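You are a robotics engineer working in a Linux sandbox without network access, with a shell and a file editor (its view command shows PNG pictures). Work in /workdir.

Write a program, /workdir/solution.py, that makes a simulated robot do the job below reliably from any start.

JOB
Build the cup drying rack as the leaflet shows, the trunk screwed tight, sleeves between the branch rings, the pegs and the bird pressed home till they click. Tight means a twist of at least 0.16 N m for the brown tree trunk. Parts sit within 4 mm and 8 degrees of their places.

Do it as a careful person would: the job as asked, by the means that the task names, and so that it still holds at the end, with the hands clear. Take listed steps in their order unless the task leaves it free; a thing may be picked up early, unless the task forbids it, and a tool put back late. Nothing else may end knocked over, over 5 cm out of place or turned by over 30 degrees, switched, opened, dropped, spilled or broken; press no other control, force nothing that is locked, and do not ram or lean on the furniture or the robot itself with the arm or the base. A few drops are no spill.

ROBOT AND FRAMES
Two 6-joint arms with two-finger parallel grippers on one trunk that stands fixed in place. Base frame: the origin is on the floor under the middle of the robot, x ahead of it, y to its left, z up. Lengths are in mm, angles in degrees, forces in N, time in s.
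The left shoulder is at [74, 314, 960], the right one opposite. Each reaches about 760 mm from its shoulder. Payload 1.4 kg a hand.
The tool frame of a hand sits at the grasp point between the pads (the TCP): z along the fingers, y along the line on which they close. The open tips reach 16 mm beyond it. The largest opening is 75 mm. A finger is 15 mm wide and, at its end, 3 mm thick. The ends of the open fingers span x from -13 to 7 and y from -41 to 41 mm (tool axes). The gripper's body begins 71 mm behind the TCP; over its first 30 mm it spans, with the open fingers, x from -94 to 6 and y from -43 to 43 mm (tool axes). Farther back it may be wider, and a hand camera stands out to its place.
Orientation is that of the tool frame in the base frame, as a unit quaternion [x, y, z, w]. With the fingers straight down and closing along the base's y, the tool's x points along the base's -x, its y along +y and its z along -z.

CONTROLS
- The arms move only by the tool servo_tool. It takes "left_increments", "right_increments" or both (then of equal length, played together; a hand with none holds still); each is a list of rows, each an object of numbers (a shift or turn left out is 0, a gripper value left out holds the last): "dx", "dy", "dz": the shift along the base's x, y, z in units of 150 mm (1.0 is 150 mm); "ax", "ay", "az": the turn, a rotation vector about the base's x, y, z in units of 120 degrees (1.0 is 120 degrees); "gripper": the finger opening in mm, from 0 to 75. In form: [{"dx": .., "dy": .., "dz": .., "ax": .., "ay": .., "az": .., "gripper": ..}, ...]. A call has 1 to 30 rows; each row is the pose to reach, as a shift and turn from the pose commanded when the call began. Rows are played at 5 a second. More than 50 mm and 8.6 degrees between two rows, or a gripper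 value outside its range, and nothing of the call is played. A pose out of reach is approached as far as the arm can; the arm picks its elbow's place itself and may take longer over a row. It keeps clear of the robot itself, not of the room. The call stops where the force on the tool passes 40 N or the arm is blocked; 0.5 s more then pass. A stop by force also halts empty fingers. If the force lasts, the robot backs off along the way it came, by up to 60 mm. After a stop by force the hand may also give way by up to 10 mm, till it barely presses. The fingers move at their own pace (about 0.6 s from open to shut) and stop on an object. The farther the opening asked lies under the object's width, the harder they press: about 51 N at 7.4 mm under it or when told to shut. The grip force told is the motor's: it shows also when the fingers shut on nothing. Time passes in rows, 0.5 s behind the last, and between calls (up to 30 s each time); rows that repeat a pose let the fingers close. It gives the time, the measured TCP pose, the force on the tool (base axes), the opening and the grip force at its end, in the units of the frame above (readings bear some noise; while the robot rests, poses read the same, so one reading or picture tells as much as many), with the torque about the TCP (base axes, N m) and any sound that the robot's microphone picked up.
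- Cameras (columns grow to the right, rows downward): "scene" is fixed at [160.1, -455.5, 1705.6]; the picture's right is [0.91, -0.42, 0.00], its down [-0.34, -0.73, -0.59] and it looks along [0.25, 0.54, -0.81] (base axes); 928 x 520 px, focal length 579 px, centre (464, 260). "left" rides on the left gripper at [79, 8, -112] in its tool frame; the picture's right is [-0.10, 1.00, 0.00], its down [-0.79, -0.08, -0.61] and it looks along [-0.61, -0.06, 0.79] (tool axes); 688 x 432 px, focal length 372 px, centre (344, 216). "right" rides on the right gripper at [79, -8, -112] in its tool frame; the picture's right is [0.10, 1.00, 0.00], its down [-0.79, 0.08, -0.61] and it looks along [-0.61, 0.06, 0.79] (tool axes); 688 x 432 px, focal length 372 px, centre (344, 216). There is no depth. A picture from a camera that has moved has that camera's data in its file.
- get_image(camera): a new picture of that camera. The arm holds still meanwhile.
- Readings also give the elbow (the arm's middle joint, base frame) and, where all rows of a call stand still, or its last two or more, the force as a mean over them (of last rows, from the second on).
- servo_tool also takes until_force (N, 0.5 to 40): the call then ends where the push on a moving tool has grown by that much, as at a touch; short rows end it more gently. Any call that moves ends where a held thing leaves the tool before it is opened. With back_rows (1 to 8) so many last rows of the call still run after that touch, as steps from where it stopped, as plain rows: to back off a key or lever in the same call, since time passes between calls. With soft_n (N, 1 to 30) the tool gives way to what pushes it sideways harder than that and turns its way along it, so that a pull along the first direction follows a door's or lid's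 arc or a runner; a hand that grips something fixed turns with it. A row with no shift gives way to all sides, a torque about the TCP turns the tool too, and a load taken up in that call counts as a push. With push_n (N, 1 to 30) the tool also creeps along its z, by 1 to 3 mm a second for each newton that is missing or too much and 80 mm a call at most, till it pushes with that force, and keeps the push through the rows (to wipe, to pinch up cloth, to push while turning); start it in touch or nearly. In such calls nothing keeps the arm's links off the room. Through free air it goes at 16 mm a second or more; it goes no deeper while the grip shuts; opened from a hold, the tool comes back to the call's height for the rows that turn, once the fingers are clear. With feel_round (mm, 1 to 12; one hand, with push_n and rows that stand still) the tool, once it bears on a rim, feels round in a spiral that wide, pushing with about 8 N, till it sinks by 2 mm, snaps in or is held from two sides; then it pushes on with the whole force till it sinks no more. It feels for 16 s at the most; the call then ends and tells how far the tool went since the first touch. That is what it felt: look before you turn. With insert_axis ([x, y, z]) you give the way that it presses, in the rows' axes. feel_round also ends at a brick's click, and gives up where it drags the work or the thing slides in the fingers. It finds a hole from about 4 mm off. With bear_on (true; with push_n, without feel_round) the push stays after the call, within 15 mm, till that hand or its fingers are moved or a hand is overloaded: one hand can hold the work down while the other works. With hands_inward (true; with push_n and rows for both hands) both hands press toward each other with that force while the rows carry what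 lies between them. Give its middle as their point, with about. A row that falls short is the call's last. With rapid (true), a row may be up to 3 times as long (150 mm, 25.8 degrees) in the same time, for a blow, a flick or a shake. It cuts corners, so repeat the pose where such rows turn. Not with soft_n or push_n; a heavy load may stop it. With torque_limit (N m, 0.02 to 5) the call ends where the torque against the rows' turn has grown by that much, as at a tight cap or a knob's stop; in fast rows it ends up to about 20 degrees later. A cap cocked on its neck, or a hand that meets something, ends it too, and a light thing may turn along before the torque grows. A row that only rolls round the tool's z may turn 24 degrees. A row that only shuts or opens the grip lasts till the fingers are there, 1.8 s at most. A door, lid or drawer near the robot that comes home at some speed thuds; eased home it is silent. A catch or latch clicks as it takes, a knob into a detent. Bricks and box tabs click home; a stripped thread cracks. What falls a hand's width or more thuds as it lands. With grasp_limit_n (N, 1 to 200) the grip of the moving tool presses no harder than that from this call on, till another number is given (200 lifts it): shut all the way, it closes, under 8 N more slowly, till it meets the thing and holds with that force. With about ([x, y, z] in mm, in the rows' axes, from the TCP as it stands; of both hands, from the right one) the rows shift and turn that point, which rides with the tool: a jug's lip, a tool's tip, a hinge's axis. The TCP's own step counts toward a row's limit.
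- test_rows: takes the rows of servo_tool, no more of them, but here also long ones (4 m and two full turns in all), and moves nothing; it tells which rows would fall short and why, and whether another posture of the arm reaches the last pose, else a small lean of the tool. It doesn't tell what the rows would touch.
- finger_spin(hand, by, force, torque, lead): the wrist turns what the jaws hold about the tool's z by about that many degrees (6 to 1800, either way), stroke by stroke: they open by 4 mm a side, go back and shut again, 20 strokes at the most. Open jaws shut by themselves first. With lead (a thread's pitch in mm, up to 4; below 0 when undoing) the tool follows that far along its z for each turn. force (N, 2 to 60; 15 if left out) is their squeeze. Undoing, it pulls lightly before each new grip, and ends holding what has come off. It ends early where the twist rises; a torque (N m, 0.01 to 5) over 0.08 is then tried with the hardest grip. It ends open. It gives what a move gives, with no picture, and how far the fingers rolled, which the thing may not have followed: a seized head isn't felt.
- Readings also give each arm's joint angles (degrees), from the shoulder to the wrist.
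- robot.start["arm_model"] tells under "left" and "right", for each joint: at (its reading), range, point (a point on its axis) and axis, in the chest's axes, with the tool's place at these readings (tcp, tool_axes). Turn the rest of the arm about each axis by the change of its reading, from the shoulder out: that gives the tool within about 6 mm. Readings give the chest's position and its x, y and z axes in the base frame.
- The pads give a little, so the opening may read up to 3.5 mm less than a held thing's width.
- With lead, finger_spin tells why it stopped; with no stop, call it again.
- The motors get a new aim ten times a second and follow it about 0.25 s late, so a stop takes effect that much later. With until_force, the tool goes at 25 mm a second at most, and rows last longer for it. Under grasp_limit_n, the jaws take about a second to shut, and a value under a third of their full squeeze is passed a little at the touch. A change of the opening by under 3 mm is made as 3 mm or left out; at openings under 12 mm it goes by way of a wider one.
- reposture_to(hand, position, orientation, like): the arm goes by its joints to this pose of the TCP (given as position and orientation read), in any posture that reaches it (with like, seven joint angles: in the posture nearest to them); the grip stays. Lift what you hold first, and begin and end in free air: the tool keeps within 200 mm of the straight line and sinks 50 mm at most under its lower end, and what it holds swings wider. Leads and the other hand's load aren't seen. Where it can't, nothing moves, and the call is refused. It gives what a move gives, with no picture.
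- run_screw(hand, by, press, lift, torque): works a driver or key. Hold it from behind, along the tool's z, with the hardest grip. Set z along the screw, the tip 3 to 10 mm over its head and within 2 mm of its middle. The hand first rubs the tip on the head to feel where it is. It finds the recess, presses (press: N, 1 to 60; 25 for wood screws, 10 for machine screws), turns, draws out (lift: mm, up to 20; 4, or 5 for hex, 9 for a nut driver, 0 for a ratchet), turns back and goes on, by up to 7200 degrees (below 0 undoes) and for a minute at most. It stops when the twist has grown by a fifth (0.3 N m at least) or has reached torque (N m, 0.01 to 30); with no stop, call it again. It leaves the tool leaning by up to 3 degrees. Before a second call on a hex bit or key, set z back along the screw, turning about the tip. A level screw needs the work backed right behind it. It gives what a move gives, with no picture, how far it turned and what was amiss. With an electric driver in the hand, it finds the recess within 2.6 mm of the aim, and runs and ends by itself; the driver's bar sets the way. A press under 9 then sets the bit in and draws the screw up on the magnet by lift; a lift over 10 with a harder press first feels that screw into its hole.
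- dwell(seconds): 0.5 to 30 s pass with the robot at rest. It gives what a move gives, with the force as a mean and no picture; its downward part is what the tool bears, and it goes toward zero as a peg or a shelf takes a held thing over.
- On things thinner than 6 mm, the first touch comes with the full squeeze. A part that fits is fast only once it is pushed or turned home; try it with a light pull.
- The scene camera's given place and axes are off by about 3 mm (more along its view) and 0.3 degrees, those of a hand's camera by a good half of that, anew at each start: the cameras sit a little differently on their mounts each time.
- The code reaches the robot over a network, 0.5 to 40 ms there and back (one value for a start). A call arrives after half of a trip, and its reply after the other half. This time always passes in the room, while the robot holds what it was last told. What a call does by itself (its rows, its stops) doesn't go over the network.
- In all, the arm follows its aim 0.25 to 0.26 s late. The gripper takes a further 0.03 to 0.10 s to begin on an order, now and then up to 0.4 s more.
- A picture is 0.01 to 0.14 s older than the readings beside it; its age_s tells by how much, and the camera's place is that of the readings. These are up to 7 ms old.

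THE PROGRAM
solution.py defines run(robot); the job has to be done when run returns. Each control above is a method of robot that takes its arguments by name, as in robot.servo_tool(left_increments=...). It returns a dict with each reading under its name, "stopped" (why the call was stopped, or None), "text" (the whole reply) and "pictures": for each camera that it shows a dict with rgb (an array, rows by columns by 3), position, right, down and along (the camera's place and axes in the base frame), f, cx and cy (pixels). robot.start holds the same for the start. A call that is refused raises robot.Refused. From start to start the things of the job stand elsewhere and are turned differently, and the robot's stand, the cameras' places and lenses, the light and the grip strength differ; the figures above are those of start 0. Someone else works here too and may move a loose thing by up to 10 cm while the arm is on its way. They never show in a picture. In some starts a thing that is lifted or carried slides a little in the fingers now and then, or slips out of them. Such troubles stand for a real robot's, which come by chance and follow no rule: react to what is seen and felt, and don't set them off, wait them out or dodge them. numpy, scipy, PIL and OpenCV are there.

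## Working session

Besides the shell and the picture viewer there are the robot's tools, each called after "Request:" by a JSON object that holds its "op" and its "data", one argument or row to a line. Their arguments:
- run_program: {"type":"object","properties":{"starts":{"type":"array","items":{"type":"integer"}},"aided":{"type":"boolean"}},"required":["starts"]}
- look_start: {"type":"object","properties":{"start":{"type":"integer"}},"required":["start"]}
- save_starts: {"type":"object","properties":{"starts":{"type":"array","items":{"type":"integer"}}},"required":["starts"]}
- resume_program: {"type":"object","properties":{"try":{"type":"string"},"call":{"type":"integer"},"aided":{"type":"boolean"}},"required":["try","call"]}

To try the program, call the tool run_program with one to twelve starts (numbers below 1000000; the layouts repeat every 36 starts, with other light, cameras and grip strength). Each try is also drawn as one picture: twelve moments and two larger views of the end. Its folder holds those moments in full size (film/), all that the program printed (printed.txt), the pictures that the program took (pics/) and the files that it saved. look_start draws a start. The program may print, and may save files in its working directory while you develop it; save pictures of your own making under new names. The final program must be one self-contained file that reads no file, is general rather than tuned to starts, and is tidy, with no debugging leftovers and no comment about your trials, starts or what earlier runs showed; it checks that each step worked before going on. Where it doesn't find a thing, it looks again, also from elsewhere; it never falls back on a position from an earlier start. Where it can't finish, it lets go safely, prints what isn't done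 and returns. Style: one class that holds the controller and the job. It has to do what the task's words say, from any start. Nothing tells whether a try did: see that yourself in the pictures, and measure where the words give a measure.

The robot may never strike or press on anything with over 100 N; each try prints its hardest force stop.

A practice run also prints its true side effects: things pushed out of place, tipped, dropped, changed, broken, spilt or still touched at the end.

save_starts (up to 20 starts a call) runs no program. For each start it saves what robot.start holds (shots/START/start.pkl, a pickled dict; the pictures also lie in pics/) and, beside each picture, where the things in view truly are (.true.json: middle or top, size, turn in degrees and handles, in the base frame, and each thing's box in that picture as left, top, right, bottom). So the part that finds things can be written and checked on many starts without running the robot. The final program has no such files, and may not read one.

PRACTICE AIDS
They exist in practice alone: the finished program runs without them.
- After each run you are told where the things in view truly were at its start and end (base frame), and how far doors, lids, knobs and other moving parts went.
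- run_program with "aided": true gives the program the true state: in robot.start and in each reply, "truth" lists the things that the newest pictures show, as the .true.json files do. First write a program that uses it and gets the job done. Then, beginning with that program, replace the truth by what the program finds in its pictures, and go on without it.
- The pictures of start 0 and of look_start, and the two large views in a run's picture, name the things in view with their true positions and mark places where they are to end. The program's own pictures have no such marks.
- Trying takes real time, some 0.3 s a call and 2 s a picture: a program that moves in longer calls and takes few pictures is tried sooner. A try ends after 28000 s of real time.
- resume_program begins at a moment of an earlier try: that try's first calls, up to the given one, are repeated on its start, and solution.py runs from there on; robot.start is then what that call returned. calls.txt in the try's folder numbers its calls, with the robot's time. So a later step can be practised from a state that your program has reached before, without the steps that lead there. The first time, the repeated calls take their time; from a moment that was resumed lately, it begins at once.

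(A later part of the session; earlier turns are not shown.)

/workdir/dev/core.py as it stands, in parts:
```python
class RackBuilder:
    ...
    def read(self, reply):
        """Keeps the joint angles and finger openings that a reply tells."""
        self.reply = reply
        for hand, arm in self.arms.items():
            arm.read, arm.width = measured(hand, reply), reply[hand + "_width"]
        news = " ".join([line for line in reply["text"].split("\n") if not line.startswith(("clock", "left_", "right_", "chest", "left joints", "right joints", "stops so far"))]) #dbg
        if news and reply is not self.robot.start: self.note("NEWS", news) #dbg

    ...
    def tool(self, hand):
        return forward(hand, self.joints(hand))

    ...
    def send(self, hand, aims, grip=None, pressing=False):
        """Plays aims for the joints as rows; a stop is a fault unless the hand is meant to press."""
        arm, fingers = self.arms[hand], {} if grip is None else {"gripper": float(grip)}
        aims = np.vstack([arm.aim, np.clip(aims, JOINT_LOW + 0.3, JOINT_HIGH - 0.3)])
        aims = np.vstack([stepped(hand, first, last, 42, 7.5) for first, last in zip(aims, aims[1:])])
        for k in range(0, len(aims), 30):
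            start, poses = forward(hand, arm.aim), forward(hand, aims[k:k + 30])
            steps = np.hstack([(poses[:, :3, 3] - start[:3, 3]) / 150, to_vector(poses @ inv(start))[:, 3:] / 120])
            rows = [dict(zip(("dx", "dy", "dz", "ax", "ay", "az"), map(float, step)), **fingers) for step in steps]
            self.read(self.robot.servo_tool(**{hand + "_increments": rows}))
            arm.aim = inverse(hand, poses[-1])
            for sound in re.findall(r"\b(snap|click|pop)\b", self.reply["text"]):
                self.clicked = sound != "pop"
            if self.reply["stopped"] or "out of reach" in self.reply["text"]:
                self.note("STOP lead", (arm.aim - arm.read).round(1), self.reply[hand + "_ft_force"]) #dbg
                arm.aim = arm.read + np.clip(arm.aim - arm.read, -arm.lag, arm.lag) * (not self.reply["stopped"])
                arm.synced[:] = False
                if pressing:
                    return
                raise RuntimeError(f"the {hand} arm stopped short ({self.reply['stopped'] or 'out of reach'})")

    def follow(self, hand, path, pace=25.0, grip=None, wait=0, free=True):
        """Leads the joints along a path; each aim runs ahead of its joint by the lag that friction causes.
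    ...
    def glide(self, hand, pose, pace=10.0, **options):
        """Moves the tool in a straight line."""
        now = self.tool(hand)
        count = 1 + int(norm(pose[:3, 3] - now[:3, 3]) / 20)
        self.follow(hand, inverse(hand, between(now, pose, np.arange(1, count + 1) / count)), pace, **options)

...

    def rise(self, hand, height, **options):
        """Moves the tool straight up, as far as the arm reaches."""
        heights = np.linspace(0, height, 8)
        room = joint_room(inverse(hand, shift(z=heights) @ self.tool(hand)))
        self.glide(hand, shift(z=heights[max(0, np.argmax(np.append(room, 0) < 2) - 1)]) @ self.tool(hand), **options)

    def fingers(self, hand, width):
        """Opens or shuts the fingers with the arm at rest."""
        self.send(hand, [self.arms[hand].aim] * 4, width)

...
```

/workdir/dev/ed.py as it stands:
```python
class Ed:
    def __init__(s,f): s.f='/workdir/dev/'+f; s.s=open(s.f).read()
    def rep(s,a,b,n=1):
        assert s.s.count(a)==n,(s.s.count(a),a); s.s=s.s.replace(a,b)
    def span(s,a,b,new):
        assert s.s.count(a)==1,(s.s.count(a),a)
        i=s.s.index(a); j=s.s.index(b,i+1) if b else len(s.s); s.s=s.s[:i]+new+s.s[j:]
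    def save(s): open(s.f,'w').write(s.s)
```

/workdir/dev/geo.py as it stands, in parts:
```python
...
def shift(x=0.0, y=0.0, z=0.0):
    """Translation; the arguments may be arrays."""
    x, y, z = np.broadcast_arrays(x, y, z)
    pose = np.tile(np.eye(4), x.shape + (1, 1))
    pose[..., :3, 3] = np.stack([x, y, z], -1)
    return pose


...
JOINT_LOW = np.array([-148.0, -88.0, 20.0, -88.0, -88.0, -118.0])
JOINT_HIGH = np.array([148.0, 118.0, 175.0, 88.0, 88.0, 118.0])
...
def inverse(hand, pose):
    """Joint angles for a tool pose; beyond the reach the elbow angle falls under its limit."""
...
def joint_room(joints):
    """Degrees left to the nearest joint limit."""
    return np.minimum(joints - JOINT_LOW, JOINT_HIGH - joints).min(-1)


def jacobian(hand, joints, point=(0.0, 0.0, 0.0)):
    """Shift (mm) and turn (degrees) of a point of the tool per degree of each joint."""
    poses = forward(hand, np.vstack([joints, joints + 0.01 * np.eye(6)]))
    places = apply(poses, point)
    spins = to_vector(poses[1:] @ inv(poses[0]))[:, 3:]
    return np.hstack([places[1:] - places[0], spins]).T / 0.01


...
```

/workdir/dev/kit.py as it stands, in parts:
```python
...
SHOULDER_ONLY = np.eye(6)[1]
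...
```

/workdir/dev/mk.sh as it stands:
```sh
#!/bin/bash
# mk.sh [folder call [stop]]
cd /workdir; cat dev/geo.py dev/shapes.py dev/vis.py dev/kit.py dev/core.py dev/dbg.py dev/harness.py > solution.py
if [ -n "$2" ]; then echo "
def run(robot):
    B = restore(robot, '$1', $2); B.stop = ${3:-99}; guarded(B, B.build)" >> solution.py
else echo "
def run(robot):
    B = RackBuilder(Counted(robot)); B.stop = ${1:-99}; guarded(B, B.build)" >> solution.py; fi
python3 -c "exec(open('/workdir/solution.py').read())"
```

```bash
cd /workdir; awk '$1>=735' runs/059_start1511/log.txt | cut -c1-200 | grep -v "lined up\|dropped"; awk '$1>=55 && $1<=100' runs/059_start1504/log.txt | cut -c1-200 | grep -v "lined up\|dropped"
```

```text
 737   CHECK sleeve 0.75/82 [-0.2 -0.  -0.6] lean 0.2 yaw 0.3 click False base 1.00/14 tru 0.97/29 gre 0.92/110 sle 1.00/32 ora 0.95/257 by [-0.   0.3  0.2 -0.1  0.2  0.3]
 737 CHECKPOINT step 18 t=1602
 737 plan pink ring [ 456. -268.  748.] worth 16.7 margin 5.9
 737 take pink ring [ 456. -268.  748.] tilt 30 z 21 [  5.  29. 124.  -3.   1.   2.]
 740   seen 0.94/293 [ 4.2 -0.6 -2.5 -0.6  0.3 -0.9]
 743   grip 26.7 off [-0.8 -1.  -0.4 -0.  -0.1  0.1] moved [ 0.3 -0.2  0.3]
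 746   lifted held 0.19/30 w0.92 SLID by [ 7.8  1.8  1.8  0.3 -5.3 -0. ]
 746   enter margin -3.6 [52. 54. 31. 70.  2.  3.]
 746 TROUBLE a pose is out of the right arm's reach
 746 CHECKPOINT trouble t=1616
 750 search base 1.00 91 [412.04  86.84 764.41  -0.43   0.3   48.32]
 754   set down [ 435.2 -163.8  746.3] [ 436.3 -164.   749. ]
 756 plan pink ring [ 435. -164.  749.] worth 16.5 margin 5.9
 756 take pink ring [ 435. -164.  749.] tilt 30 z 21 [ 23.  30. 122.  -0.  11.  20.]
 758   seen 0.95/302 [ 0.5 -0.7 -2.6 -0.5 -0.   0. ]
 761   grip 26.7 off [-0.4 -0.5 -1.4 -0.1 -0.2  0.2] moved [ 0.2 -0.1  0.4]
 764   lifted held 0.94/147 by [ 1.9  1.6  1.1 -0.3  0.1 -0.8]
 764   enter margin 5.5 [51. 43. 54. 53.  1.  2.]
 766     at [ 12.1  36.2 201.3] lean 0.2 held 0.96/149 by [ 0.2 -0.  -0.2 -0.2  0.1  0.1] base 0.00/0 tru 0.97/37 gre 0.88/100 sle 0.00/0 ora 0.91/149 sle 0.74/79 by [ 6.6 -1.3  2.  -0.1 -0.5 -0. ]
 770     at [ 15.5  36.5 185.7] lean 0.2 held 0.96/151 by [-0.1  0.   0.   0.   0.  -0. ] base 0.00/0 tru 0.94/29 gre 0.94/108 sle 0.00/0 ora 0.93/216 sle 0.75/83 by [-1.3 -2.6 -0.3 -0.2  0.  -0.3]
 776     at [ 13.1  36.2 148.7] lean 3.5 held 0.80/124 w0.80 by [ 0.1 -0.  -0.1  0.3 -0.1 -0.2] base 0.96/23 tru 1.00/29 gre 0.96/259 sle 1.00/36 ora 0.95/225 sle 0.88/38 by [-2.  -0.6  0.1 -0.3  0.6 
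 776   IN pink ring attempt (0.3, 0) []
 778     lowered to [ 13.8  38.1 148.8] want 150.0 [4.3, 7.0, 3.2]
 782   CHECK pink ring 0.87/268 [0.1 0.1 0.4] lean 0.6 yaw -0.3 click False base 0.00/0 tru 0.00/0 gre 0.97/65 sle 0.00/0 ora 0.94/83 sle 0.92/24 by [ 2.6  0.2 -0.5  0.1 -0.1  0.3]
 782 CHECKPOINT step 19 t=1694
 782 plan bird [ 329. -246.  749.] worth 13.2 margin 3.9
 782 take bird [ 329. -246.  749.] tilt 35 z 20 [ 24.  25. 129.  34.  34. 105.]
 786   seen 0.89/116 [-1.6  2.6 -1.5 -0.2 -0.5 -0.8]
 789   grip 21.1 off [ 1.  -0.4  0.7  0.1 -0.  -0.2] moved [-0.1 -0.3  0.2]
 792   lifted held 0.88/45 w0.88 by [-0.6  1.3  0.  -0.4 -0.4  1.5]
 792   enter margin 3.0 [ 47.  46.  49.  57. -22. -35.]
 795     at [ 16.1  27.2 207.6] lean 1.3 held 0.96/48 by [ 0.4  0.3 -0.1  0.2 -0.1  0.4] base 0.00/0 tru 0.00/0 gre 0.00/0 sle 0.00/0 ora 0.89/101 sle 0.88/15 pin 0.88/259 by [-0.6  4.4  2.6 -0.3 -0.3
 799     at [ 13.9  37.3 191.8] lean 1.0 held 0.90/45 by [-0.1 -0.   0.   0.  -0.   0.1] base 0.00/0 tru 0.00/0 gre 0.00/0 sle 0.00/0 ora 0.97/164 sle 0.77/33 pin 0.88/246 by [-1.1 -1.1 -0.3 -0.1  0.1
 807 NEWS heard: snap
 809   IN bird attempt (0, 0) []
 813   CHECK bird 0.15/15 [-0.5  0.9  4. ] lean 0.8 yaw 0.9 click True base 0.00/0 tru 0.00/0 gre 0.01/1 sle 0.00/0 ora 0.04/7 sle 0.00/0 pin 0.14/28 by [ 0.  0.  0.  0. -0. -0.]
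 815 NEWS right hand out of reach, approached as far as the arm can: row 1 (row 1: the arm can't take that pose from this posture; short by 0.0 mm and 3.0 degrees)
 815 STOP lead [ 0.2  1.8 -4.1 -0.6  0.9  0.8] [-1.3, -2.9, -2.3]
 815 TROUBLE the right arm stopped short (out of reach)
 815 CHECKPOINT trouble t=1778
 818 NEWS right hand out of reach, approached as far as the arm can: row 1 (row 1: joint 4 at its end (1 is at the shoulder); short by 9.0 mm and 0.0 degrees)
 818 STOP lead [ 0.   1.9 -4.7  1.7  0.1  0.1] [-4.3, -3.5, -3.3]
 818 TROUBLE the right arm stopped short (out of reach)
 818 CHECKPOINT trouble t=1780
 822 search base 1.00 67 [413.9   86.56 765.     0.02   0.12  48.02]
 824 tray [ 438. -214.    2.]
 826 tray [ 438. -214.    2.]
 828 tray [ 438. -214.    2.]
 829   CHECK bird 0.90/37 [-0.3  0.5 -1.1] lean 1.0 yaw 4.7 click True base 0.96/108 tru 0.53/31 gre 0.90/119 sle 0.70/16 ora 0.90/70 sle 0.45/13 pin 0.93/52 by [-6.8  3.3 -3.7  0.1  0.7  0.5]
 829 CHECKPOINT end t=1799
 833 SCORE 16 ok [] g1 o1 p1
  55 hauled, off by [ 5.2 -1.8  3.9  0.4 -0.4 -1.2]
  60 search base 1.00 376 [403.61 136.77 765.05   0.56   0.09  55.97]
  60 base off [-6.61 -8.77  0.  ] 1.3990187626121724
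  60 CHECKPOINT step 0 t=204
  60 plan trunk [ 586. -248.  748.] worth 15.0 margin -0.7
  60 detour margin -0.7 [378.  99.  56.]
  60 take trunk [ 586. -248.  748.] tilt 30 z 112 [ 6. 44. 74. 32.  0.  1.]
  63   seen 1.00/220 [ 1.9  0.9  0.5 -0.5 -0.2 -0. ]
  68   grip 10.6 off [ 1.5 -1.3  1.8  0.1  0.   0.2] moved [0.1 0.1 0.2]
  71   lifted held 1.00/126 by [-1.9  0.9 -1.   0.3  0.6 -0.1]
  71   enter margin 8.8 [56. 54. 49. 47.  0. -0.]
  73     at [-33.5  36.9  31.7] lean 1.5 held 0.89/113 w0.89 by [ 0.2 -0.5  0.  -0.4 -0.   0.1] base 1.00/198 by [-0.6  1.8  3.1  0.4 -0.4 -0.3]
  77     at [18.9 37.9 30.9] lean 1.2 held 0.92/116 by [ 0.   0.2 -0.1  0.2  0.1 -0.1] base 1.00/152 by [-1.  -2.7 -0.6 -0.   0.2 -0.4]
  85     at [20.  37.1  5.7] lean 5.4 held 0.80/101 w0.92 SLID by [10.3  2.4  0.1  1.6 -7.  -0.9] base 1.00/184 by [-1.   0.4 -1.4 -0.1  0.2  0.3]
  87     at [20.  37.1  5.7] lean 5.5 held 0.91/116 by [ 0.  -0.  -0.1 -0.  -0.  -0.1] base 1.00/184 by [-0.5 -0.  -1.  -0.1  0.2  0.1]
  87   MISS trunk attempt (0.3, 0) []
  88 TROUBLE a pose is out of the right arm's reach
  88 CHECKPOINT trouble t=252
  91 search base 1.00 202 [404.31 132.91 767.2   -0.03  -0.19  55.67]
  91 gap 21.5
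  91 base off [-7.31 -4.91  0.  ] 1.7033261585294497
  95   set down [377.9  95.9 767.8] [378.9  95.7 765. ]
  96 plan trunk [378.  96. 765.] worth 15.2 margin -0.7
  96 detour margin -0.7 [379.  96.  56.]
  96 take trunk [378.  96. 765.] tilt 30 z 112 [51. 38. 80. 32.  0.  0.]
  98   seen 0.98/199 [-7.1 -2.1  2.3  0.6  0.1  0. ]
```

```bash
cd /workdir/dev; python3 - <<'E'
exec(open('ed.py').read())
e=Ed('geo.py')
e.rep('''def jacobian(hand''','''def within_limits(joints):
    """The nearest joint angles that the arm may take; shoulder and wrist make up for an elbow that must bend more."""
    clipped = np.clip(joints, JOINT_LOW + 0.3, JOINT_HIGH - 0.3)
    return clipped - (clipped - joints)[..., 2:3] * (0, 0.5, 0, 0.5, 0, 0)


def jacobian(hand''')
e.save()
e=Ed('core.py')
e.rep("np.vstack([arm.aim, np.clip(aims, JOINT_LOW + 0.3, JOINT_HIGH - 0.3)])","np.vstack([arm.aim, within_limits(aims)])")
e.span("    def rise(self","    def fingers",'''    def rise(self, hand, height, pace=10.0):
        """Moves the tool straight up; where the arm nears its full stretch or a limit, the shoulder lifts it on."""
        heights = np.linspace(0, height, 8)
        path = inverse(hand, shift(z=heights) @ self.tool(hand))
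        cramped = (joint_room(path) < 2) | (path[:, 2] < min(32, path[0, 2] - 4))
        straight = heights[max(0, np.argmax(np.append(cramped, True)) - 1)]
        if straight > 0:
            self.glide(hand, shift(z=straight) @ self.tool(hand), pace)
        if straight < height:
            joints = within_limits(self.joints(hand))
            self.follow(hand, joints + SHOULDER_ONLY * (height - straight) / jacobian(hand, joints)[2, 1], pace)
            self.note("  shoulder lift %.0f of %.0f" % (height - straight, height), joints.round(), self.joints(hand).round()) #dbg

''')
e.save()
E
cd /workdir; dev/mk.sh 059_start1505 747
```

```text
(no output)
```

Request:
{"op": "resume_program", "data": {
  "try": "059_start1505",
  "call": 747,
  "aided": true
}}

```text
start 1505: the program ran to its end; ended at 1343 s after 54 calls; force stops 0; side effects: none; picture: runs/060_start1505/film.png
truly, at the start (base frame, mm): green rack base middle [366.0, 93.0, 763.0], turned 7.0 degrees; white plate hoop middle [306.0, 410.0, 784.0], turned -90.0 degrees; white plate hoop middle [306.0, 370.0, 784.0], turned -90.0 degrees; white plate hoop middle [306.0, 330.0, 784.0], turned -90.0 degrees; white plate hoop middle [306.0, 290.0, 784.0], turned -90.0 degrees; blue spoon holder middle [260.0, -114.0, 775.0], turned 95.0 degrees; large green branch ring middle [456.0, -112.0, 762.0], turned 95.0 degrees; brown trunk sleeve middle [327.0, -227.0, 759.0], turned 154.0 degrees; medium orange branch ring middle [354.0, -116.0, 762.0], turned 95.0 degrees; brown trunk sleeve middle [321.0, -270.0, 759.0], turned 95.0 degrees; small pink branch ring middle [388.0, -234.0, 762.0], turned 95.0 degrees; short yellow peg middle [426.0, 425.0, 780.0], turned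 90.0 degrees; short yellow peg middle [426.0, 375.0, 780.0], turned 90.0 degrees; short yellow peg middle [426.0, 325.0, 780.0], turned 90.0 degrees; short yellow peg middle [426.0, 275.0, 780.0], turned 90.0 degrees; tall teal peg middle [476.0, 425.0, 803.0], turned 90.0 degrees
truly, at the end (base frame, mm): green rack base middle [372.0, 86.0, 763.0], turned 49.0 degrees; white plate hoop middle [300.0, 2.0, 788.0], turned -130.0 degrees; white plate hoop middle [317.0, 22.0, 788.0], turned -131.0 degrees; white plate hoop middle [335.0, 42.0, 788.0], turned -131.0 degrees; white plate hoop middle [352.0, 63.0, 788.0], turned -131.0 degrees; blue spoon holder middle [418.0, 66.0, 779.0], turned 94.0 degrees; large green branch ring middle [354.0, 121.0, 858.0], turned 139.0 degrees; medium orange branch ring middle [354.0, 120.0, 892.0], turned 139.0 degrees; brown trunk sleeve middle [355.0, 121.0, 903.0], turned 143.0 degrees; small pink branch ring middle [355.0, 120.0, 926.0], turned 140.0 degrees; short yellow peg middle [433.0, 127.0, 784.0], turned 44.0 degrees; short yellow peg middle [403.0, 153.0, 784.0], turned 26.0 degrees; short yellow peg middle [464.0, 101.0, 784.0], turned 58.0 degrees; short yellow peg middle [373.0, 179.0, 784.0], turned 62.0 degrees; tall teal peg middle [430.0, 185.0, 807.0], turned 54.0 degrees; tall teal peg middle [491.0, 132.0, 807.0], turned 59.0 degrees
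The rack is built.
seated 20 calls 801 real 1341
```

```bash
cd /workdir; tail -8 runs/060_start1505/log.txt | cut -c1-200; dev/mk.sh
```

```text
 789     at [ 12.9  36.  163.9] lean 3.0 held 0.97/68 by [ 0.  -0.3  0.  -0.6 -0.1  0. ] base 0.97/34 tru 0.00/0 gre 0.93/193 sle 1.00/24 ora 0.92/223 sle 0.91/32 pin 0.90/168 by [-2.3 -1.8 -1.7 -0.5 
 790 NEWS heard: snap
 792   IN bird attempt (0, 0) []
 796   shoulder lift 39 of 45 [53. 54. 31. 73. -4. -6.] [52. 50. 31. 74. -5. -6.]
 797   CHECK bird 0.96/111 [-0.1  0.3  0.4] lean 1.6 yaw -0.5 click True base 0.00/0 tru 0.00/0 gre 0.90/70 sle 0.00/0 ora 0.89/101 sle 0.92/24 pin 0.88/181 by [ 0.8  0.4  0.8  0.3 -0.1  0.1]
 797 CHECKPOINT end t=1336
 799   shoulder lift 40 of 40 [52. 50. 31. 73. -5. -6.] [52. 47. 30. 73. -5. -6.]
 801 SCORE 16 ok [] g0 o0 p1
```

Request:
{"op": "run_program", "data": {
  "starts": [1512,1513,1514,1515,1516,1517,1518,1519,1520,1521,1522,1523],
  "aided": true
}}

```text
start 1512: the program ran to its end; ended at 1410 s after 860 calls; force stops 0; side effects: none; picture: runs/061_start1512/film.png
truly, at the start (base frame, mm): green rack base middle [470.0, 69.0, 763.0], turned 145.0 degrees; white plate hoop middle [399.0, 407.0, 784.0], turned -91.0 degrees; white plate hoop middle [399.0, 367.0, 784.0], turned -91.0 degrees; white plate hoop middle [398.0, 327.0, 784.0], turned -91.0 degrees; white plate hoop middle [398.0, 287.0, 784.0], turned -91.0 degrees; blue spoon holder middle [379.0, -145.0, 775.0], turned 91.0 degrees; brown trunk sleeve middle [428.0, -249.0, 759.0], turned 91.0 degrees; medium orange branch ring middle [472.0, -153.0, 762.0], turned 91.0 degrees; brown trunk sleeve middle [429.0, -304.0, 759.0], turned 91.0 degrees; small pink branch ring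 middle [499.0, -272.0, 762.0], turned 91.0 degrees; short yellow peg middle [519.0, 421.0, 780.0], turned 89.0 degrees; short yellow peg middle [519.0, 371.0, 780.0], turned 89.0 degrees; short yellow peg middle [518.0, 321.0, 780.0], turned 89.0 degrees; short yellow peg middle [518.0, 271.0, 780.0], turned 89.0 degrees; tall teal peg middle [569.0, 420.0, 803.0], turned 89.0 degrees; tall teal peg middle [569.0, 370.0, 803.0], turned 89.0 degrees
truly, at the end (base frame, mm): green rack base middle [445.0, 68.0, 763.0], turned 57.0 degrees; white plate hoop middle [384.0, -26.0, 788.0], turned -123.0 degrees; white plate hoop middle [399.0, -3.0, 788.0], turned -123.0 degrees; white plate hoop middle [414.0, 19.0, 788.0], turned -123.0 degrees; white plate hoop middle [428.0, 42.0, 788.0], turned -124.0 degrees; blue spoon holder middle [492.0, 53.0, 779.0], turned 103.0 degrees; large green branch ring middle [423.0, 99.0, 858.0], turned 147.0 degrees; brown trunk sleeve middle [423.0, 99.0, 869.0], turned 127.0 degrees; medium orange branch ring middle [423.0, 99.0, 892.0], turned 147.0 degrees; brown trunk sleeve middle [423.0, 98.0, 903.0], turned 145.0 degrees; small pink branch ring middle [423.0, 99.0, 926.0], turned 147.0 degrees; short yellow peg middle [534.0, 93.0, 784.0], turned 51.0 degrees; short yellow peg middle [433.0, 159.0, 784.0], turned 61.0 degrees; short yellow peg middle [500.0, 115.0, 784.0], turned 61.0 degrees; tall teal peg middle [457.0, 194.0, 807.0], turned 62.0 degrees; tall teal peg middle [557.0, 128.0, 807.0], turned 61.0 degrees
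Not done or not sure: the bird was put in, but not seen to sit right
seated 20 calls 860 real 2039

start 1513: the program ran to its end; ended at 1510 s after 840 calls; force stops 1, the hardest at 49 N; side effects: none; picture: runs/061_start1513/film.png
truly, at the start (base frame, mm): green rack base middle [507.0, -26.0, 763.0], turned -96.0 degrees; white plate hoop middle [406.0, 327.0, 784.0], turned -94.0 degrees; white plate hoop middle [403.0, 287.0, 784.0], turned -94.0 degrees; white plate hoop middle [401.0, 247.0, 784.0], turned -94.0 degrees; white plate hoop middle [398.0, 207.0, 784.0], turned -94.0 degrees; blue spoon holder middle [352.0, -236.0, 775.0], turned 88.0 degrees; large green branch ring middle [546.0, -259.0, 762.0], turned 88.0 degrees; brown trunk sleeve middle [395.0, -343.0, 759.0], turned 88.0 degrees; medium orange branch ring middle [445.0, -250.0, 762.0], turned 88.0 degrees; brown trunk sleeve middle [392.0, -398.0, 759.0], turned 88.0 degrees; small pink branch ring middle [464.0, -371.0, 762.0], turned 88.0 degrees; short yellow peg middle [527.0, 333.0, 780.0], turned 86.0 degrees; short yellow peg middle [524.0, 283.0, 780.0], turned 86.0 degrees; short yellow peg middle [520.0, 233.0, 780.0], turned 86.0 degrees; short yellow peg middle [516.0, 184.0, 780.0], turned 86.0 degrees; tall teal peg middle [577.0, 330.0, 803.0], turned 86.0 degrees
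truly, at the end (base frame, mm): green rack base middle [416.0, -21.0, 763.0], turned 43.0 degrees; white plate hoop middle [354.0, -78.0, 788.0], turned -137.0 degrees; white plate hoop middle [394.0, -42.0, 788.0], turned -137.0 degrees; white plate hoop middle [374.0, -60.0, 788.0], turned -138.0 degrees; white plate hoop middle [391.0, 133.0, 759.0], turned 89.0 degrees; blue spoon holder middle [352.0, -236.0, 775.0], turned 88.0 degrees; large green branch ring middle [546.0, -259.0, 762.0], turned 88.0 degrees; brown trunk sleeve middle [395.0, -343.0, 759.0], turned 88.0 degrees; medium orange branch ring middle [445.0, -250.0, 762.0], turned 88.0 degrees; brown trunk sleeve middle [392.0, -398.0, 759.0], turned 88.0 degrees; small pink branch ring middle [464.0, -371.0, 762.0], turned 88.0 degrees; short yellow peg middle [427.0, 71.0, 784.0], turned 55.0 degrees; short yellow peg middle [508.0, -18.0, 784.0], turned 51.0 degrees; short yellow peg middle [454.0, 41.0, 784.0], turned 31.0 degrees; short yellow peg middle [481.0, 12.0, 784.0], turned 61.0 degrees; tall teal peg middle [512.0, 40.0, 807.0], turned 53.0 degrees
Not done or not sure: no hoop was found; not put in: hoop, holder, green ring, sleeve, orange ring, sleeve, pink ring, bird
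seated 12 calls 840 real 2150

start 1514: the program ran to its end; ended at 1292 s after 759 calls; force stops 0; side effects: none; picture: runs/061_start1514/film.png
truly, at the start (base frame, mm): green rack base middle [440.0, -49.0, 763.0], turned -179.0 degrees; white plate hoop middle [406.0, 260.0, 784.0], turned -90.0 degrees; white plate hoop middle [406.0, 220.0, 784.0], turned -90.0 degrees; white plate hoop middle [406.0, 180.0, 784.0], turned -90.0 degrees; white plate hoop middle [406.0, 140.0, 784.0], turned -90.0 degrees; blue spoon holder middle [342.0, -283.0, 775.0], turned 89.0 degrees; large green branch ring middle [537.0, -301.0, 762.0], turned 89.0 degrees; brown trunk sleeve middle [374.0, -381.0, 759.0], turned -86.0 degrees; medium orange branch ring middle [435.0, -295.0, 762.0], turned 89.0 degrees; brown trunk sleeve middle [386.0, -444.0, 759.0], turned 89.0 degrees; small pink branch ring middle [462.0, -404.0, 762.0], turned -176.0 degrees; short yellow peg middle [526.0, 275.0, 780.0], turned 90.0 degrees; short yellow peg middle [526.0, 225.0, 780.0], turned 90.0 degrees; short yellow peg middle [526.0, 175.0, 780.0], turned 90.0 degrees; short yellow peg middle [526.0, 125.0, 780.0], turned 90.0 degrees; tall teal peg middle [576.0, 275.0, 803.0], turned 90.0 degrees
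truly, at the end (base frame, mm): green rack base middle [367.0, -66.0, 763.0], turned 34.0 degrees; white plate hoop middle [342.0, -84.0, 788.0], turned -145.0 degrees; white plate hoop middle [320.0, -99.0, 788.0], turned -146.0 degrees; white plate hoop middle [297.0, -114.0, 788.0], turned -146.0 degrees; white plate hoop middle [275.0, -129.0, 788.0], turned -146.0 degrees; blue spoon holder middle [405.0, -98.0, 779.0], turned 117.0 degrees; large green branch ring middle [359.0, -28.0, 858.0], turned 124.0 degrees; brown trunk sleeve middle [359.0, -28.0, 869.0], turned -28.0 degrees; medium orange branch ring middle [359.0, -28.0, 892.0], turned 124.0 degrees; brown trunk sleeve middle [359.0, -29.0, 903.0], turned -161.0 degrees; small pink branch ring middle [359.0, -29.0, 926.0], turned -146.0 degrees; short yellow peg middle [436.0, -43.0, 784.0], turned 54.0 degrees; short yellow peg middle [414.0, -10.0, 784.0], turned 18.0 degrees; short yellow peg middle [392.0, 23.0, 784.0], turned 68.0 degrees; short yellow peg middle [459.0, -76.0, 784.0], turned 68.0 degrees; tall teal peg middle [449.0, 13.0, 807.0], turned 48.0 degrees
The rack is built.
seated 20 calls 759 real 1854

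start 1515: the program ran to its end; ended at 1378 s after 818 calls; force stops 0; side effects: none; picture: runs/061_start1515/film.png
truly, at the start (base frame, mm): green rack base middle [520.0, 72.0, 763.0], turned -149.0 degrees; white plate hoop middle [456.0, 410.0, 784.0], turned -90.0 degrees; white plate hoop middle [456.0, 370.0, 784.0], turned -90.0 degrees; white plate hoop middle [456.0, 330.0, 784.0], turned -90.0 degrees; white plate hoop middle [456.0, 290.0, 784.0], turned -90.0 degrees; blue spoon holder middle [407.0, -132.0, 775.0], turned 89.0 degrees; large green branch ring middle [602.0, -152.0, 762.0], turned 89.0 degrees; brown trunk sleeve middle [452.0, -238.0, 759.0], turned 89.0 degrees; medium orange branch ring middle [500.0, -144.0, 762.0], turned 89.0 degrees; brown trunk sleeve middle [460.0, -312.0, 759.0], turned -88.0 degrees; small pink branch ring middle [521.0, -265.0, 762.0], turned 89.0 degrees; short yellow peg middle [576.0, 425.0, 780.0], turned 90.0 degrees; short yellow peg middle [576.0, 375.0, 780.0], turned 90.0 degrees; short yellow peg middle [576.0, 325.0, 780.0], turned 90.0 degrees; short yellow peg middle [576.0, 275.0, 780.0], turned 90.0 degrees; tall teal peg middle [626.0, 425.0, 803.0], turned 90.0 degrees
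truly, at the end (base frame, mm): green rack base middle [453.0, 83.0, 763.0], turned 56.0 degrees; white plate hoop middle [390.0, -10.0, 788.0], turned -124.0 degrees; white plate hoop middle [405.0, 12.0, 788.0], turned -124.0 degrees; white plate hoop middle [420.0, 35.0, 788.0], turned -124.0 degrees; white plate hoop middle [435.0, 57.0, 788.0], turned -125.0 degrees; blue spoon holder middle [500.0, 67.0, 779.0], turned 105.0 degrees; large green branch ring middle [431.0, 115.0, 858.0], turned 146.0 degrees; brown trunk sleeve middle [430.0, 114.0, 869.0], turned 125.0 degrees; medium orange branch ring middle [431.0, 115.0, 892.0], turned 147.0 degrees; brown trunk sleeve middle [431.0, 115.0, 903.0], turned -129.0 degrees; small pink branch ring middle [431.0, 115.0, 926.0], turned 146.0 degrees; short yellow peg middle [475.0, 152.0, 784.0], turned 28.0 degrees; short yellow peg middle [508.0, 130.0, 784.0], turned 67.0 degrees; short yellow peg middle [542.0, 107.0, 784.0], turned 68.0 degrees; tall teal peg middle [499.0, 187.0, 807.0], turned 66.0 degrees; tall teal peg middle [565.0, 142.0, 807.0], turned 67.0 degrees
The rack is built.
seated 20 calls 818 real 2012

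start 1516: the program ran to its end; ended at 1203 s after 718 calls; force stops 0; side effects: none; picture: runs/061_start1516/film.png
truly, at the start (base frame, mm): green rack base middle [360.0, 2.0, 763.0], turned -2.0 degrees; white plate hoop middle [309.0, 336.0, 784.0], turned -98.0 degrees; white plate hoop middle [304.0, 297.0, 784.0], turned -98.0 degrees; white plate hoop middle [298.0, 257.0, 784.0], turned -98.0 degrees; white plate hoop middle [292.0, 217.0, 784.0], turned -98.0 degrees; blue spoon holder middle [278.0, -214.0, 775.0], turned 80.0 degrees; large green branch ring middle [469.0, -283.0, 762.0], turned 178.0 degrees; brown trunk sleeve middle [306.0, -326.0, 759.0], turned 80.0 degrees; medium orange branch ring middle [368.0, -241.0, 762.0], turned 80.0 degrees; brown trunk sleeve middle [296.0, -380.0, 759.0], turned 80.0 degrees; small pink branch ring middle [370.0, -363.0, 762.0], turned 80.0 degrees; short yellow peg middle [430.0, 333.0, 780.0], turned 82.0 degrees; short yellow peg middle [423.0, 284.0, 780.0], turned 82.0 degrees; short yellow peg middle [416.0, 235.0, 780.0], turned 82.0 degrees; short yellow peg middle [408.0, 185.0, 780.0], turned 82.0 degrees; tall teal peg middle [480.0, 326.0, 803.0], turned 82.0 degrees
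truly, at the end (base frame, mm): green rack base middle [368.0, -12.0, 763.0], turned 38.0 degrees; white plate hoop middle [322.0, -48.0, 788.0], turned -142.0 degrees; white plate hoop middle [343.0, -31.0, 788.0], turned -142.0 degrees; white plate hoop middle [301.0, -65.0, 788.0], turned -142.0 degrees; white plate hoop middle [280.0, -81.0, 788.0], turned -141.0 degrees; blue spoon holder middle [408.0, -41.0, 779.0], turned 98.0 degrees; large green branch ring middle [357.0, 25.0, 858.0], turned -142.0 degrees; brown trunk sleeve middle [357.0, 24.0, 869.0], turned 149.0 degrees; medium orange branch ring middle [357.0, 24.0, 892.0], turned 128.0 degrees; brown trunk sleeve middle [357.0, 25.0, 903.0], turned -151.0 degrees; short yellow peg middle [460.0, -16.0, 784.0], turned 43.0 degrees; short yellow peg middle [435.0, 16.0, 784.0], turned 63.0 degrees; brown tree trunk middle [357.0, 25.0, 852.0], turned 138.0 degrees; red bird middle [360.0, 27.0, 946.0], turned 39.0 degrees; black tray middle [368.0, -307.0, 754.0], turned -100.0 degrees; purple tray middle [365.0, 268.0, 753.0], turned -98.0 degrees
The rack is built.
seated 20 calls 718 real 1804

start 1517: the program ran to its end; ended at 1318 s after 799 calls; force stops 0; side effects: none; picture: runs/061_start1517/film.png
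truly, at the start (base frame, mm): green rack base middle [364.0, 64.0, 763.0], turned -160.0 degrees; white plate hoop middle [288.0, 400.0, 784.0], turned -89.0 degrees; white plate hoop middle [288.0, 360.0, 784.0], turned -89.0 degrees; white plate hoop middle [289.0, 320.0, 784.0], turned -89.0 degrees; white plate hoop middle [290.0, 280.0, 784.0], turned -89.0 degrees; blue spoon holder middle [281.0, -131.0, 775.0], turned 88.0 degrees; large green branch ring middle [475.0, -153.0, 762.0], turned 88.0 degrees; brown trunk sleeve middle [324.0, -237.0, 759.0], turned 88.0 degrees; medium orange branch ring middle [373.0, -144.0, 762.0], turned 88.0 degrees; brown trunk sleeve middle [322.0, -292.0, 759.0], turned 88.0 degrees; small pink branch ring middle [393.0, -265.0, 762.0], turned 88.0 degrees; short yellow peg middle [408.0, 416.0, 780.0], turned 91.0 degrees; short yellow peg middle [408.0, 366.0, 780.0], turned 91.0 degrees; short yellow peg middle [409.0, 316.0, 780.0], turned 91.0 degrees; short yellow peg middle [410.0, 266.0, 780.0], turned 91.0 degrees; tall teal peg middle [458.0, 417.0, 803.0], turned 91.0 degrees
truly, at the end (base frame, mm): green rack base middle [401.0, 75.0, 763.0], turned 52.0 degrees; white plate hoop middle [332.0, -13.0, 788.0], turned -127.0 degrees; white plate hoop middle [349.0, 8.0, 788.0], turned -127.0 degrees; white plate hoop middle [366.0, 29.0, 788.0], turned -128.0 degrees; white plate hoop middle [382.0, 50.0, 788.0], turned -128.0 degrees; blue spoon holder middle [446.0, 57.0, 779.0], turned 86.0 degrees; large green branch ring middle [381.0, 109.0, 858.0], turned 142.0 degrees; brown trunk sleeve middle [381.0, 108.0, 869.0], turned 109.0 degrees; medium orange branch ring middle [381.0, 108.0, 892.0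], turned 142.0 degrees; brown trunk sleeve middle [381.0, 108.0, 903.0], turned 96.0 degrees; small pink branch ring middle [381.0, 108.0, 926.0], turned 142.0 degrees; short yellow peg middle [396.0, 167.0, 784.0], turned 57.0 degrees; short yellow peg middle [491.0, 94.0, 784.0], turned 52.0 degrees; short yellow peg middle [428.0, 143.0, 784.0], turned 32.0 degrees; short yellow peg middle [459.0, 118.0, 784.0], turned 75.0 degrees; tall teal peg middle [453.0, 176.0, 807.0], turned 48.0 degrees
The rack is built.
seated 20 calls 799 real 1984

start 1518: the program ran to its end; ended at 1329 s after 802 calls; force stops 0; side effects: none; picture: runs/061_start1518/film.png
truly, at the start (base frame, mm): green rack base middle [418.0, 62.0, 763.0], turned 25.0 degrees; white plate hoop middle [347.0, 398.0, 784.0], turned -89.0 degrees; white plate hoop middle [348.0, 358.0, 784.0], turned -89.0 degrees; white plate hoop middle [348.0, 318.0, 784.0], turned -89.0 degrees; white plate hoop middle [349.0, 278.0, 784.0], turned -89.0 degrees; blue spoon holder middle [305.0, -149.0, 775.0], turned 88.0 degrees; large green branch ring middle [499.0, -170.0, 762.0], turned 88.0 degrees; brown trunk sleeve middle [348.0, -255.0, 759.0], turned 88.0 degrees; medium orange branch ring middle [397.0, -162.0, 762.0], turned 88.0 degrees; brown trunk sleeve middle [360.0, -315.0, 759.0], turned -32.0 degrees; small pink branch ring middle [420.0, -298.0, 762.0], turned -81.0 degrees; short yellow peg middle [467.0, 415.0, 780.0], turned 91.0 degrees; short yellow peg middle [468.0, 365.0, 780.0], turned 91.0 degrees; short yellow peg middle [468.0, 315.0, 780.0], turned 91.0 degrees; short yellow peg middle [469.0, 265.0, 780.0], turned 91.0 degrees; tall teal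 peg middle [517.0, 415.0, 803.0], turned 91.0 degrees
truly, at the end (base frame, mm): green rack base middle [393.0, 63.0, 763.0], turned 46.0 degrees; white plate hoop middle [315.0, -18.0, 788.0], turned -134.0 degrees; white plate hoop middle [334.0, 2.0, 788.0], turned -134.0 degrees; white plate hoop middle [352.0, 21.0, 788.0], turned -134.0 degrees; white plate hoop middle [371.0, 40.0, 788.0], turned -134.0 degrees; blue spoon holder middle [437.0, 38.0, 779.0], turned 98.0 degrees; large green branch ring middle [377.0, 98.0, 858.0], turned 136.0 degrees; brown trunk sleeve middle [377.0, 98.0, 869.0], turned 128.0 degrees; medium orange branch ring middle [377.0, 98.0, 892.0], turned 136.0 degrees; brown trunk sleeve middle [378.0, 98.0, 903.0], turned -43.0 degrees; small pink branch ring middle [377.0, 97.0, 926.0], turned -44.0 degrees; short yellow peg middle [399.0, 155.0, 784.0], turned 59.0 degrees; short yellow peg middle [456.0, 99.0, 784.0], turned 55.0 degrees; short yellow peg middle [427.0, 127.0, 784.0], turned 28.0 degrees; short yellow peg middle [485.0, 71.0, 784.0], turned 70.0 degrees; tall teal peg middle [457.0, 157.0, 807.0], turned 55.0 degrees
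The rack is built.
seated 20 calls 802 real 1976

start 1519: the program ran to its end; ended at 1304 s after 787 calls; force stops 0; side effects: none; picture: runs/061_start1519/film.png
truly, at the start (base frame, mm): green rack base middle [409.0, 72.0, 763.0], turned 163.0 degrees; white plate hoop middle [363.0, 413.0, 784.0], turned -89.0 degrees; white plate hoop middle [364.0, 373.0, 784.0], turned -89.0 degrees; white plate hoop middle [364.0, 333.0, 784.0], turned -89.0 degrees; white plate hoop middle [365.0, 293.0, 784.0], turned -89.0 degrees; blue spoon holder middle [323.0, -121.0, 775.0], turned 83.0 degrees; large green branch ring middle [515.0, -158.0, 762.0], turned 83.0 degrees; brown trunk sleeve middle [357.0, -231.0, 759.0], turned 83.0 degrees; medium orange branch ring middle [414.0, -142.0, 762.0], turned 83.0 degrees; brown trunk sleeve middle [329.0, -301.0, 759.0], turned 13.0 degrees; small pink branch ring middle [424.0, -264.0, 762.0], turned 83.0 degrees; short yellow peg middle [483.0, 429.0, 780.0], turned 91.0 degrees; short yellow peg middle [484.0, 379.0, 780.0], turned 91.0 degrees; short yellow peg middle [484.0, 329.0, 780.0], turned 91.0 degrees; short yellow peg middle [485.0, 279.0, 780.0], turned 91.0 degrees; tall teal peg middle [533.0, 430.0, 803.0], turned 91.0 degrees
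truly, at the end (base frame, mm): green rack base middle [400.0, 83.0, 763.0], turned 56.0 degrees; white plate hoop middle [337.0, -10.0, 788.0], turned -124.0 degrees; white plate hoop middle [352.0, 12.0, 788.0], turned -124.0 degrees; white plate hoop middle [368.0, 35.0, 788.0], turned -124.0 degrees; white plate hoop middle [382.0, 57.0, 788.0], turned -124.0 degrees; blue spoon holder middle [446.0, 68.0, 779.0], turned 89.0 degrees; large green branch ring middle [378.0, 115.0, 858.0], turned 147.0 degrees; brown trunk sleeve middle [378.0, 115.0, 869.0], turned 124.0 degrees; medium orange branch ring middle [378.0, 114.0, 892.0], turned 146.0 degrees; brown trunk sleeve middle [378.0, 115.0, 903.0], turned -22.0 degrees; small pink branch ring middle [378.0, 115.0, 926.0], turned 146.0 degrees; short yellow peg middle [488.0, 108.0, 784.0], turned 58.0 degrees; short yellow peg middle [455.0, 130.0, 784.0], turned 72.0 degrees; brown tree trunk middle [377.0, 115.0, 852.0], turned 133.0 degrees; red bird middle [380.0, 118.0, 946.0], turned 57.0 degrees; black tray middle [418.0, -208.0, 754.0], turned -97.0 degrees
The rack is built.
seated 20 calls 787 real 2010

start 1520: the program ran to its end; ended at 1303 s after 779 calls; force stops 0; side effects: none; picture: runs/061_start1520/film.png
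truly, at the start (base frame, mm): green rack base middle [488.0, 10.0, 763.0], turned -171.0 degrees; white plate hoop middle [394.0, 361.0, 784.0], turned -92.0 degrees; white plate hoop middle [393.0, 321.0, 784.0], turned -92.0 degrees; white plate hoop middle [391.0, 281.0, 784.0], turned -92.0 degrees; white plate hoop middle [390.0, 241.0, 784.0], turned -92.0 degrees; blue spoon holder middle [344.0, -188.0, 775.0], turned 90.0 degrees; large green branch ring middle [539.0, -201.0, 762.0], turned 90.0 degrees; brown trunk sleeve middle [392.0, -292.0, 759.0], turned 90.0 degrees; medium orange branch ring middle [437.0, -197.0, 762.0], turned 90.0 degrees; brown trunk sleeve middle [382.0, -334.0, 759.0], turned 10.0 degrees; small pink branch ring middle [462.0, -317.0, 762.0], turned 90.0 degrees; short yellow peg middle [514.0, 372.0, 780.0], turned 88.0 degrees; short yellow peg middle [513.0, 322.0, 780.0], turned 88.0 degrees; short yellow peg middle [511.0, 272.0, 780.0], turned 88.0 degrees; short yellow peg middle [510.0, 222.0, 780.0], turned 88.0 degrees; tall teal peg middle [564.0, 370.0, 803.0], turned 88.0 degrees
truly, at the end (base frame, mm): green rack base middle [437.0, 30.0, 763.0], turned 47.0 degrees; white plate hoop middle [361.0, -52.0, 788.0], turned -132.0 degrees; white plate hoop middle [398.0, -13.0, 788.0], turned -133.0 degrees; white plate hoop middle [416.0, 7.0, 788.0], turned -133.0 degrees; white plate hoop middle [380.0, -32.0, 788.0], turned -133.0 degrees; blue spoon holder middle [482.0, 7.0, 779.0], turned 116.0 degrees; large green branch ring middle [420.0, 65.0, 858.0], turned 137.0 degrees; brown trunk sleeve middle [420.0, 65.0, 903.0], turned 134.0 degrees; medium orange branch ring middle [420.0, 65.0, 892.0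], turned 138.0 degrees; brown trunk sleeve middle [420.0, 65.0, 869.0], turned 58.0 degrees; small pink branch ring middle [420.0, 64.0, 926.0], turned 138.0 degrees; short yellow peg middle [528.0, 41.0, 784.0], turned 50.0 degrees; short yellow peg middle [440.0, 122.0, 784.0], turned 72.0 degrees; short yellow peg middle [499.0, 68.0, 784.0], turned 61.0 degrees; short yellow peg middle [470.0, 95.0, 785.0], turned 44.0 degrees; tall teal peg middle [557.0, 72.0, 807.0], turned 55.0 degrees
The rack is built.
seated 20 calls 779 real 1976

start 1521: the program ran to its end; ended at 1363 s after 816 calls; force stops 0; side effects: none; picture: runs/061_start1521/film.png
truly, at the start (base frame, mm): green rack base middle [390.0, 125.0, 763.0], turned -92.0 degrees; white plate hoop middle [330.0, 457.0, 784.0], turned -91.0 degrees; white plate hoop middle [329.0, 417.0, 784.0], turned -91.0 degrees; white plate hoop middle [328.0, 377.0, 784.0], turned -91.0 degrees; white plate hoop middle [328.0, 337.0, 784.0], turned -91.0 degrees; blue spoon holder middle [300.0, -79.0, 775.0], turned 88.0 degrees; large green branch ring middle [494.0, -102.0, 762.0], turned 88.0 degrees; brown trunk sleeve middle [342.0, -185.0, 759.0], turned 88.0 degrees; medium orange branch ring middle [392.0, -92.0, 762.0], turned 88.0 degrees; brown trunk sleeve middle [340.0, -240.0, 759.0], turned 88.0 degrees; small pink branch ring middle [423.0, -218.0, 762.0], turned -31.0 degrees; short yellow peg middle [450.0, 470.0, 780.0], turned 89.0 degrees; short yellow peg middle [449.0, 420.0, 780.0], turned 89.0 degrees; short yellow peg middle [448.0, 370.0, 780.0], turned 89.0 degrees; short yellow peg middle [447.0, 320.0, 780.0], turned 89.0 degrees; tall teal peg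 middle [500.0, 469.0, 803.0], turned 89.0 degrees
truly, at the end (base frame, mm): green rack base middle [385.0, 123.0, 763.0], turned 49.0 degrees; white plate hoop middle [313.0, 38.0, 788.0], turned -130.0 degrees; white plate hoop middle [330.0, 59.0, 788.0], turned -130.0 degrees; white plate hoop middle [347.0, 80.0, 788.0], turned -131.0 degrees; white plate hoop middle [365.0, 100.0, 788.0], turned -131.0 degrees; blue spoon holder middle [430.0, 103.0, 779.0], turned 86.0 degrees; large green branch ring middle [368.0, 158.0, 858.0], turned 139.0 degrees; brown trunk sleeve middle [367.0, 157.0, 869.0], turned 121.0 degrees; medium orange branch ring middle [367.0, 157.0, 892.0], turned 139.0 degrees; brown trunk sleeve middle [367.0, 157.0, 903.0], turned 130.0 degrees; small pink branch ring middle [368.0, 157.0, 926.0], turned 49.0 degrees; short yellow peg middle [446.0, 163.0, 784.0], turned 53.0 degrees; short yellow peg middle [416.0, 189.0, 784.0], turned 28.0 degrees; short yellow peg middle [476.0, 137.0, 784.0], turned 51.0 degrees; short yellow peg middle [385.0, 215.0, 784.0], turned 65.0 degrees; tall teal peg middle [443.0, 221.0, 807.0], turned 49.0 degrees
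The rack is built.
seated 20 calls 816 real 1977

start 1522: the program ran to its end; ended at 1253 s after 754 calls; force stops 0; side effects: none; picture: runs/061_start1522/film.png
truly, at the start (base frame, mm): green rack base middle [365.0, 46.0, 763.0], turned 169.0 degrees; white plate hoop middle [299.0, 362.0, 784.0], turned -91.0 degrees; white plate hoop middle [298.0, 322.0, 784.0], turned -91.0 degrees; white plate hoop middle [297.0, 282.0, 784.0], turned -91.0 degrees; white plate hoop middle [297.0, 242.0, 784.0], turned -91.0 degrees; blue spoon holder middle [253.0, -207.0, 775.0], turned 92.0 degrees; large green branch ring middle [463.0, -229.0, 762.0], turned -101.0 degrees; brown trunk sleeve middle [307.0, -296.0, 759.0], turned -167.0 degrees; medium orange branch ring middle [346.0, -214.0, 762.0], turned 92.0 degrees; brown trunk sleeve middle [317.0, -378.0, 759.0], turned -89.0 degrees; small pink branch ring middle [374.0, -333.0, 762.0], turned 92.0 degrees; short yellow peg middle [419.0, 375.0, 780.0], turned 89.0 degrees; short yellow peg middle [418.0, 325.0, 780.0], turned 89.0 degrees; short yellow peg middle [417.0, 275.0, 780.0], turned 89.0 degrees; short yellow peg middle [416.0, 225.0, 780.0], turned 89.0 degrees; tall teal peg middle [469.0, 374.0, 803.0], turned 89.0 degrees
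truly, at the end (base frame, mm): green rack base middle [400.0, 25.0, 763.0], turned 50.0 degrees; white plate hoop middle [362.0, -19.0, 788.0], turned -130.0 degrees; white plate hoop middle [380.0, 2.0, 788.0], turned -131.0 degrees; white plate hoop middle [345.0, -39.0, 788.0], turned -130.0 degrees; white plate hoop middle [327.0, -60.0, 788.0], turned -130.0 degrees; blue spoon holder middle [445.0, 5.0, 779.0], turned 81.0 degrees; large green branch ring middle [382.0, 60.0, 858.0], turned -40.0 degrees; brown trunk sleeve middle [382.0, 59.0, 869.0], turned -152.0 degrees; medium orange branch ring middle [382.0, 59.0, 892.0], turned 140.0 degrees; brown trunk sleeve middle [382.0, 60.0, 903.0], turned 45.0 degrees; small pink branch ring middle [382.0, 59.0, 926.0], turned 140.0 degrees; short yellow peg middle [491.0, 40.0, 784.0], turned 52.0 degrees; short yellow peg middle [461.0, 66.0, 784.0], turned 65.0 degrees; brown tree trunk middle [382.0, 59.0, 852.0], turned 152.0 degrees; red bird middle [384.0, 62.0, 946.0], turned 51.0 degrees; purple tray middle [363.0, 301.0, 753.0], turned -91.0 degrees
The rack is built.
seated 20 calls 754 real 1872

start 1523: the program ran to its end; ended at 2050 s after 1373 calls; force stops 0; side effects: none; picture: runs/061_start1523/film.png
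truly, at the start (base frame, mm): green rack base middle [490.0, 31.0, 763.0], turned -83.0 degrees; white plate hoop middle [456.0, 360.0, 784.0], turned -90.0 degrees; white plate hoop middle [456.0, 280.0, 784.0], turned -90.0 degrees; white plate hoop middle [456.0, 240.0, 784.0], turned -90.0 degrees; blue spoon holder middle [432.0, -187.0, 775.0], turned 88.0 degrees; large green branch ring middle [626.0, -207.0, 762.0], turned 88.0 degrees; brown trunk sleeve middle [492.0, -305.0, 759.0], turned 165.0 degrees; medium orange branch ring middle [525.0, -199.0, 762.0], turned 88.0 degrees; brown trunk sleeve middle [475.0, -348.0, 759.0], turned 88.0 degrees; small pink branch ring middle [548.0, -305.0, 762.0], turned -99.0 degrees; short yellow peg middle [576.0, 375.0, 780.0], turned 90.0 degrees; short yellow peg middle [576.0, 325.0, 780.0], turned 90.0 degrees; short yellow peg middle [576.0, 275.0, 780.0], turned 90.0 degrees; short yellow peg middle [576.0, 225.0, 780.0], turned 90.0 degrees; tall teal peg middle [626.0, 375.0, 803.0], turned 90.0 degrees; tall teal peg middle [626.0, 325.0, 803.0], turned 90.0 degrees
truly, at the end (base frame, mm): green rack base middle [487.0, 21.0, 763.0], turned 42.0 degrees; white plate hoop middle [404.0, -54.0, 788.0], turned -138.0 degrees; white plate hoop middle [443.0, -17.0, 788.0], turned -138.0 degrees; white plate hoop middle [464.0, 1.0, 788.0], turned -138.0 degrees; white plate hoop middle [424.0, -35.0, 788.0], turned -138.0 degrees; blue spoon holder middle [529.0, -5.0, 779.0], turned 101.0 degrees; large green branch ring middle [473.0, 57.0, 858.0], turned 132.0 degrees; brown trunk sleeve middle [474.0, 57.0, 869.0], turned -136.0 degrees; medium orange branch ring middle [474.0, 57.0, 892.0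], turned 132.0 degrees; brown trunk sleeve middle [474.0, 58.0, 903.0], turned 133.0 degrees; small pink branch ring middle [474.0, 57.0, 926.0], turned -48.0 degrees; short yellow peg middle [526.0, 83.0, 784.0], turned 17.0 degrees; short yellow peg middle [579.0, 24.0, 785.0], turned 53.0 degrees; short yellow peg middle [552.0, 53.0, 784.0], turned 65.0 degrees; short yellow peg middle [499.0, 113.0, 784.0], turned 70.0 degrees; tall teal peg middle [557.0, 111.0, 807.0], turned 42.0 degrees
The rack is built.
seated 20 calls 1373 real 2792
```

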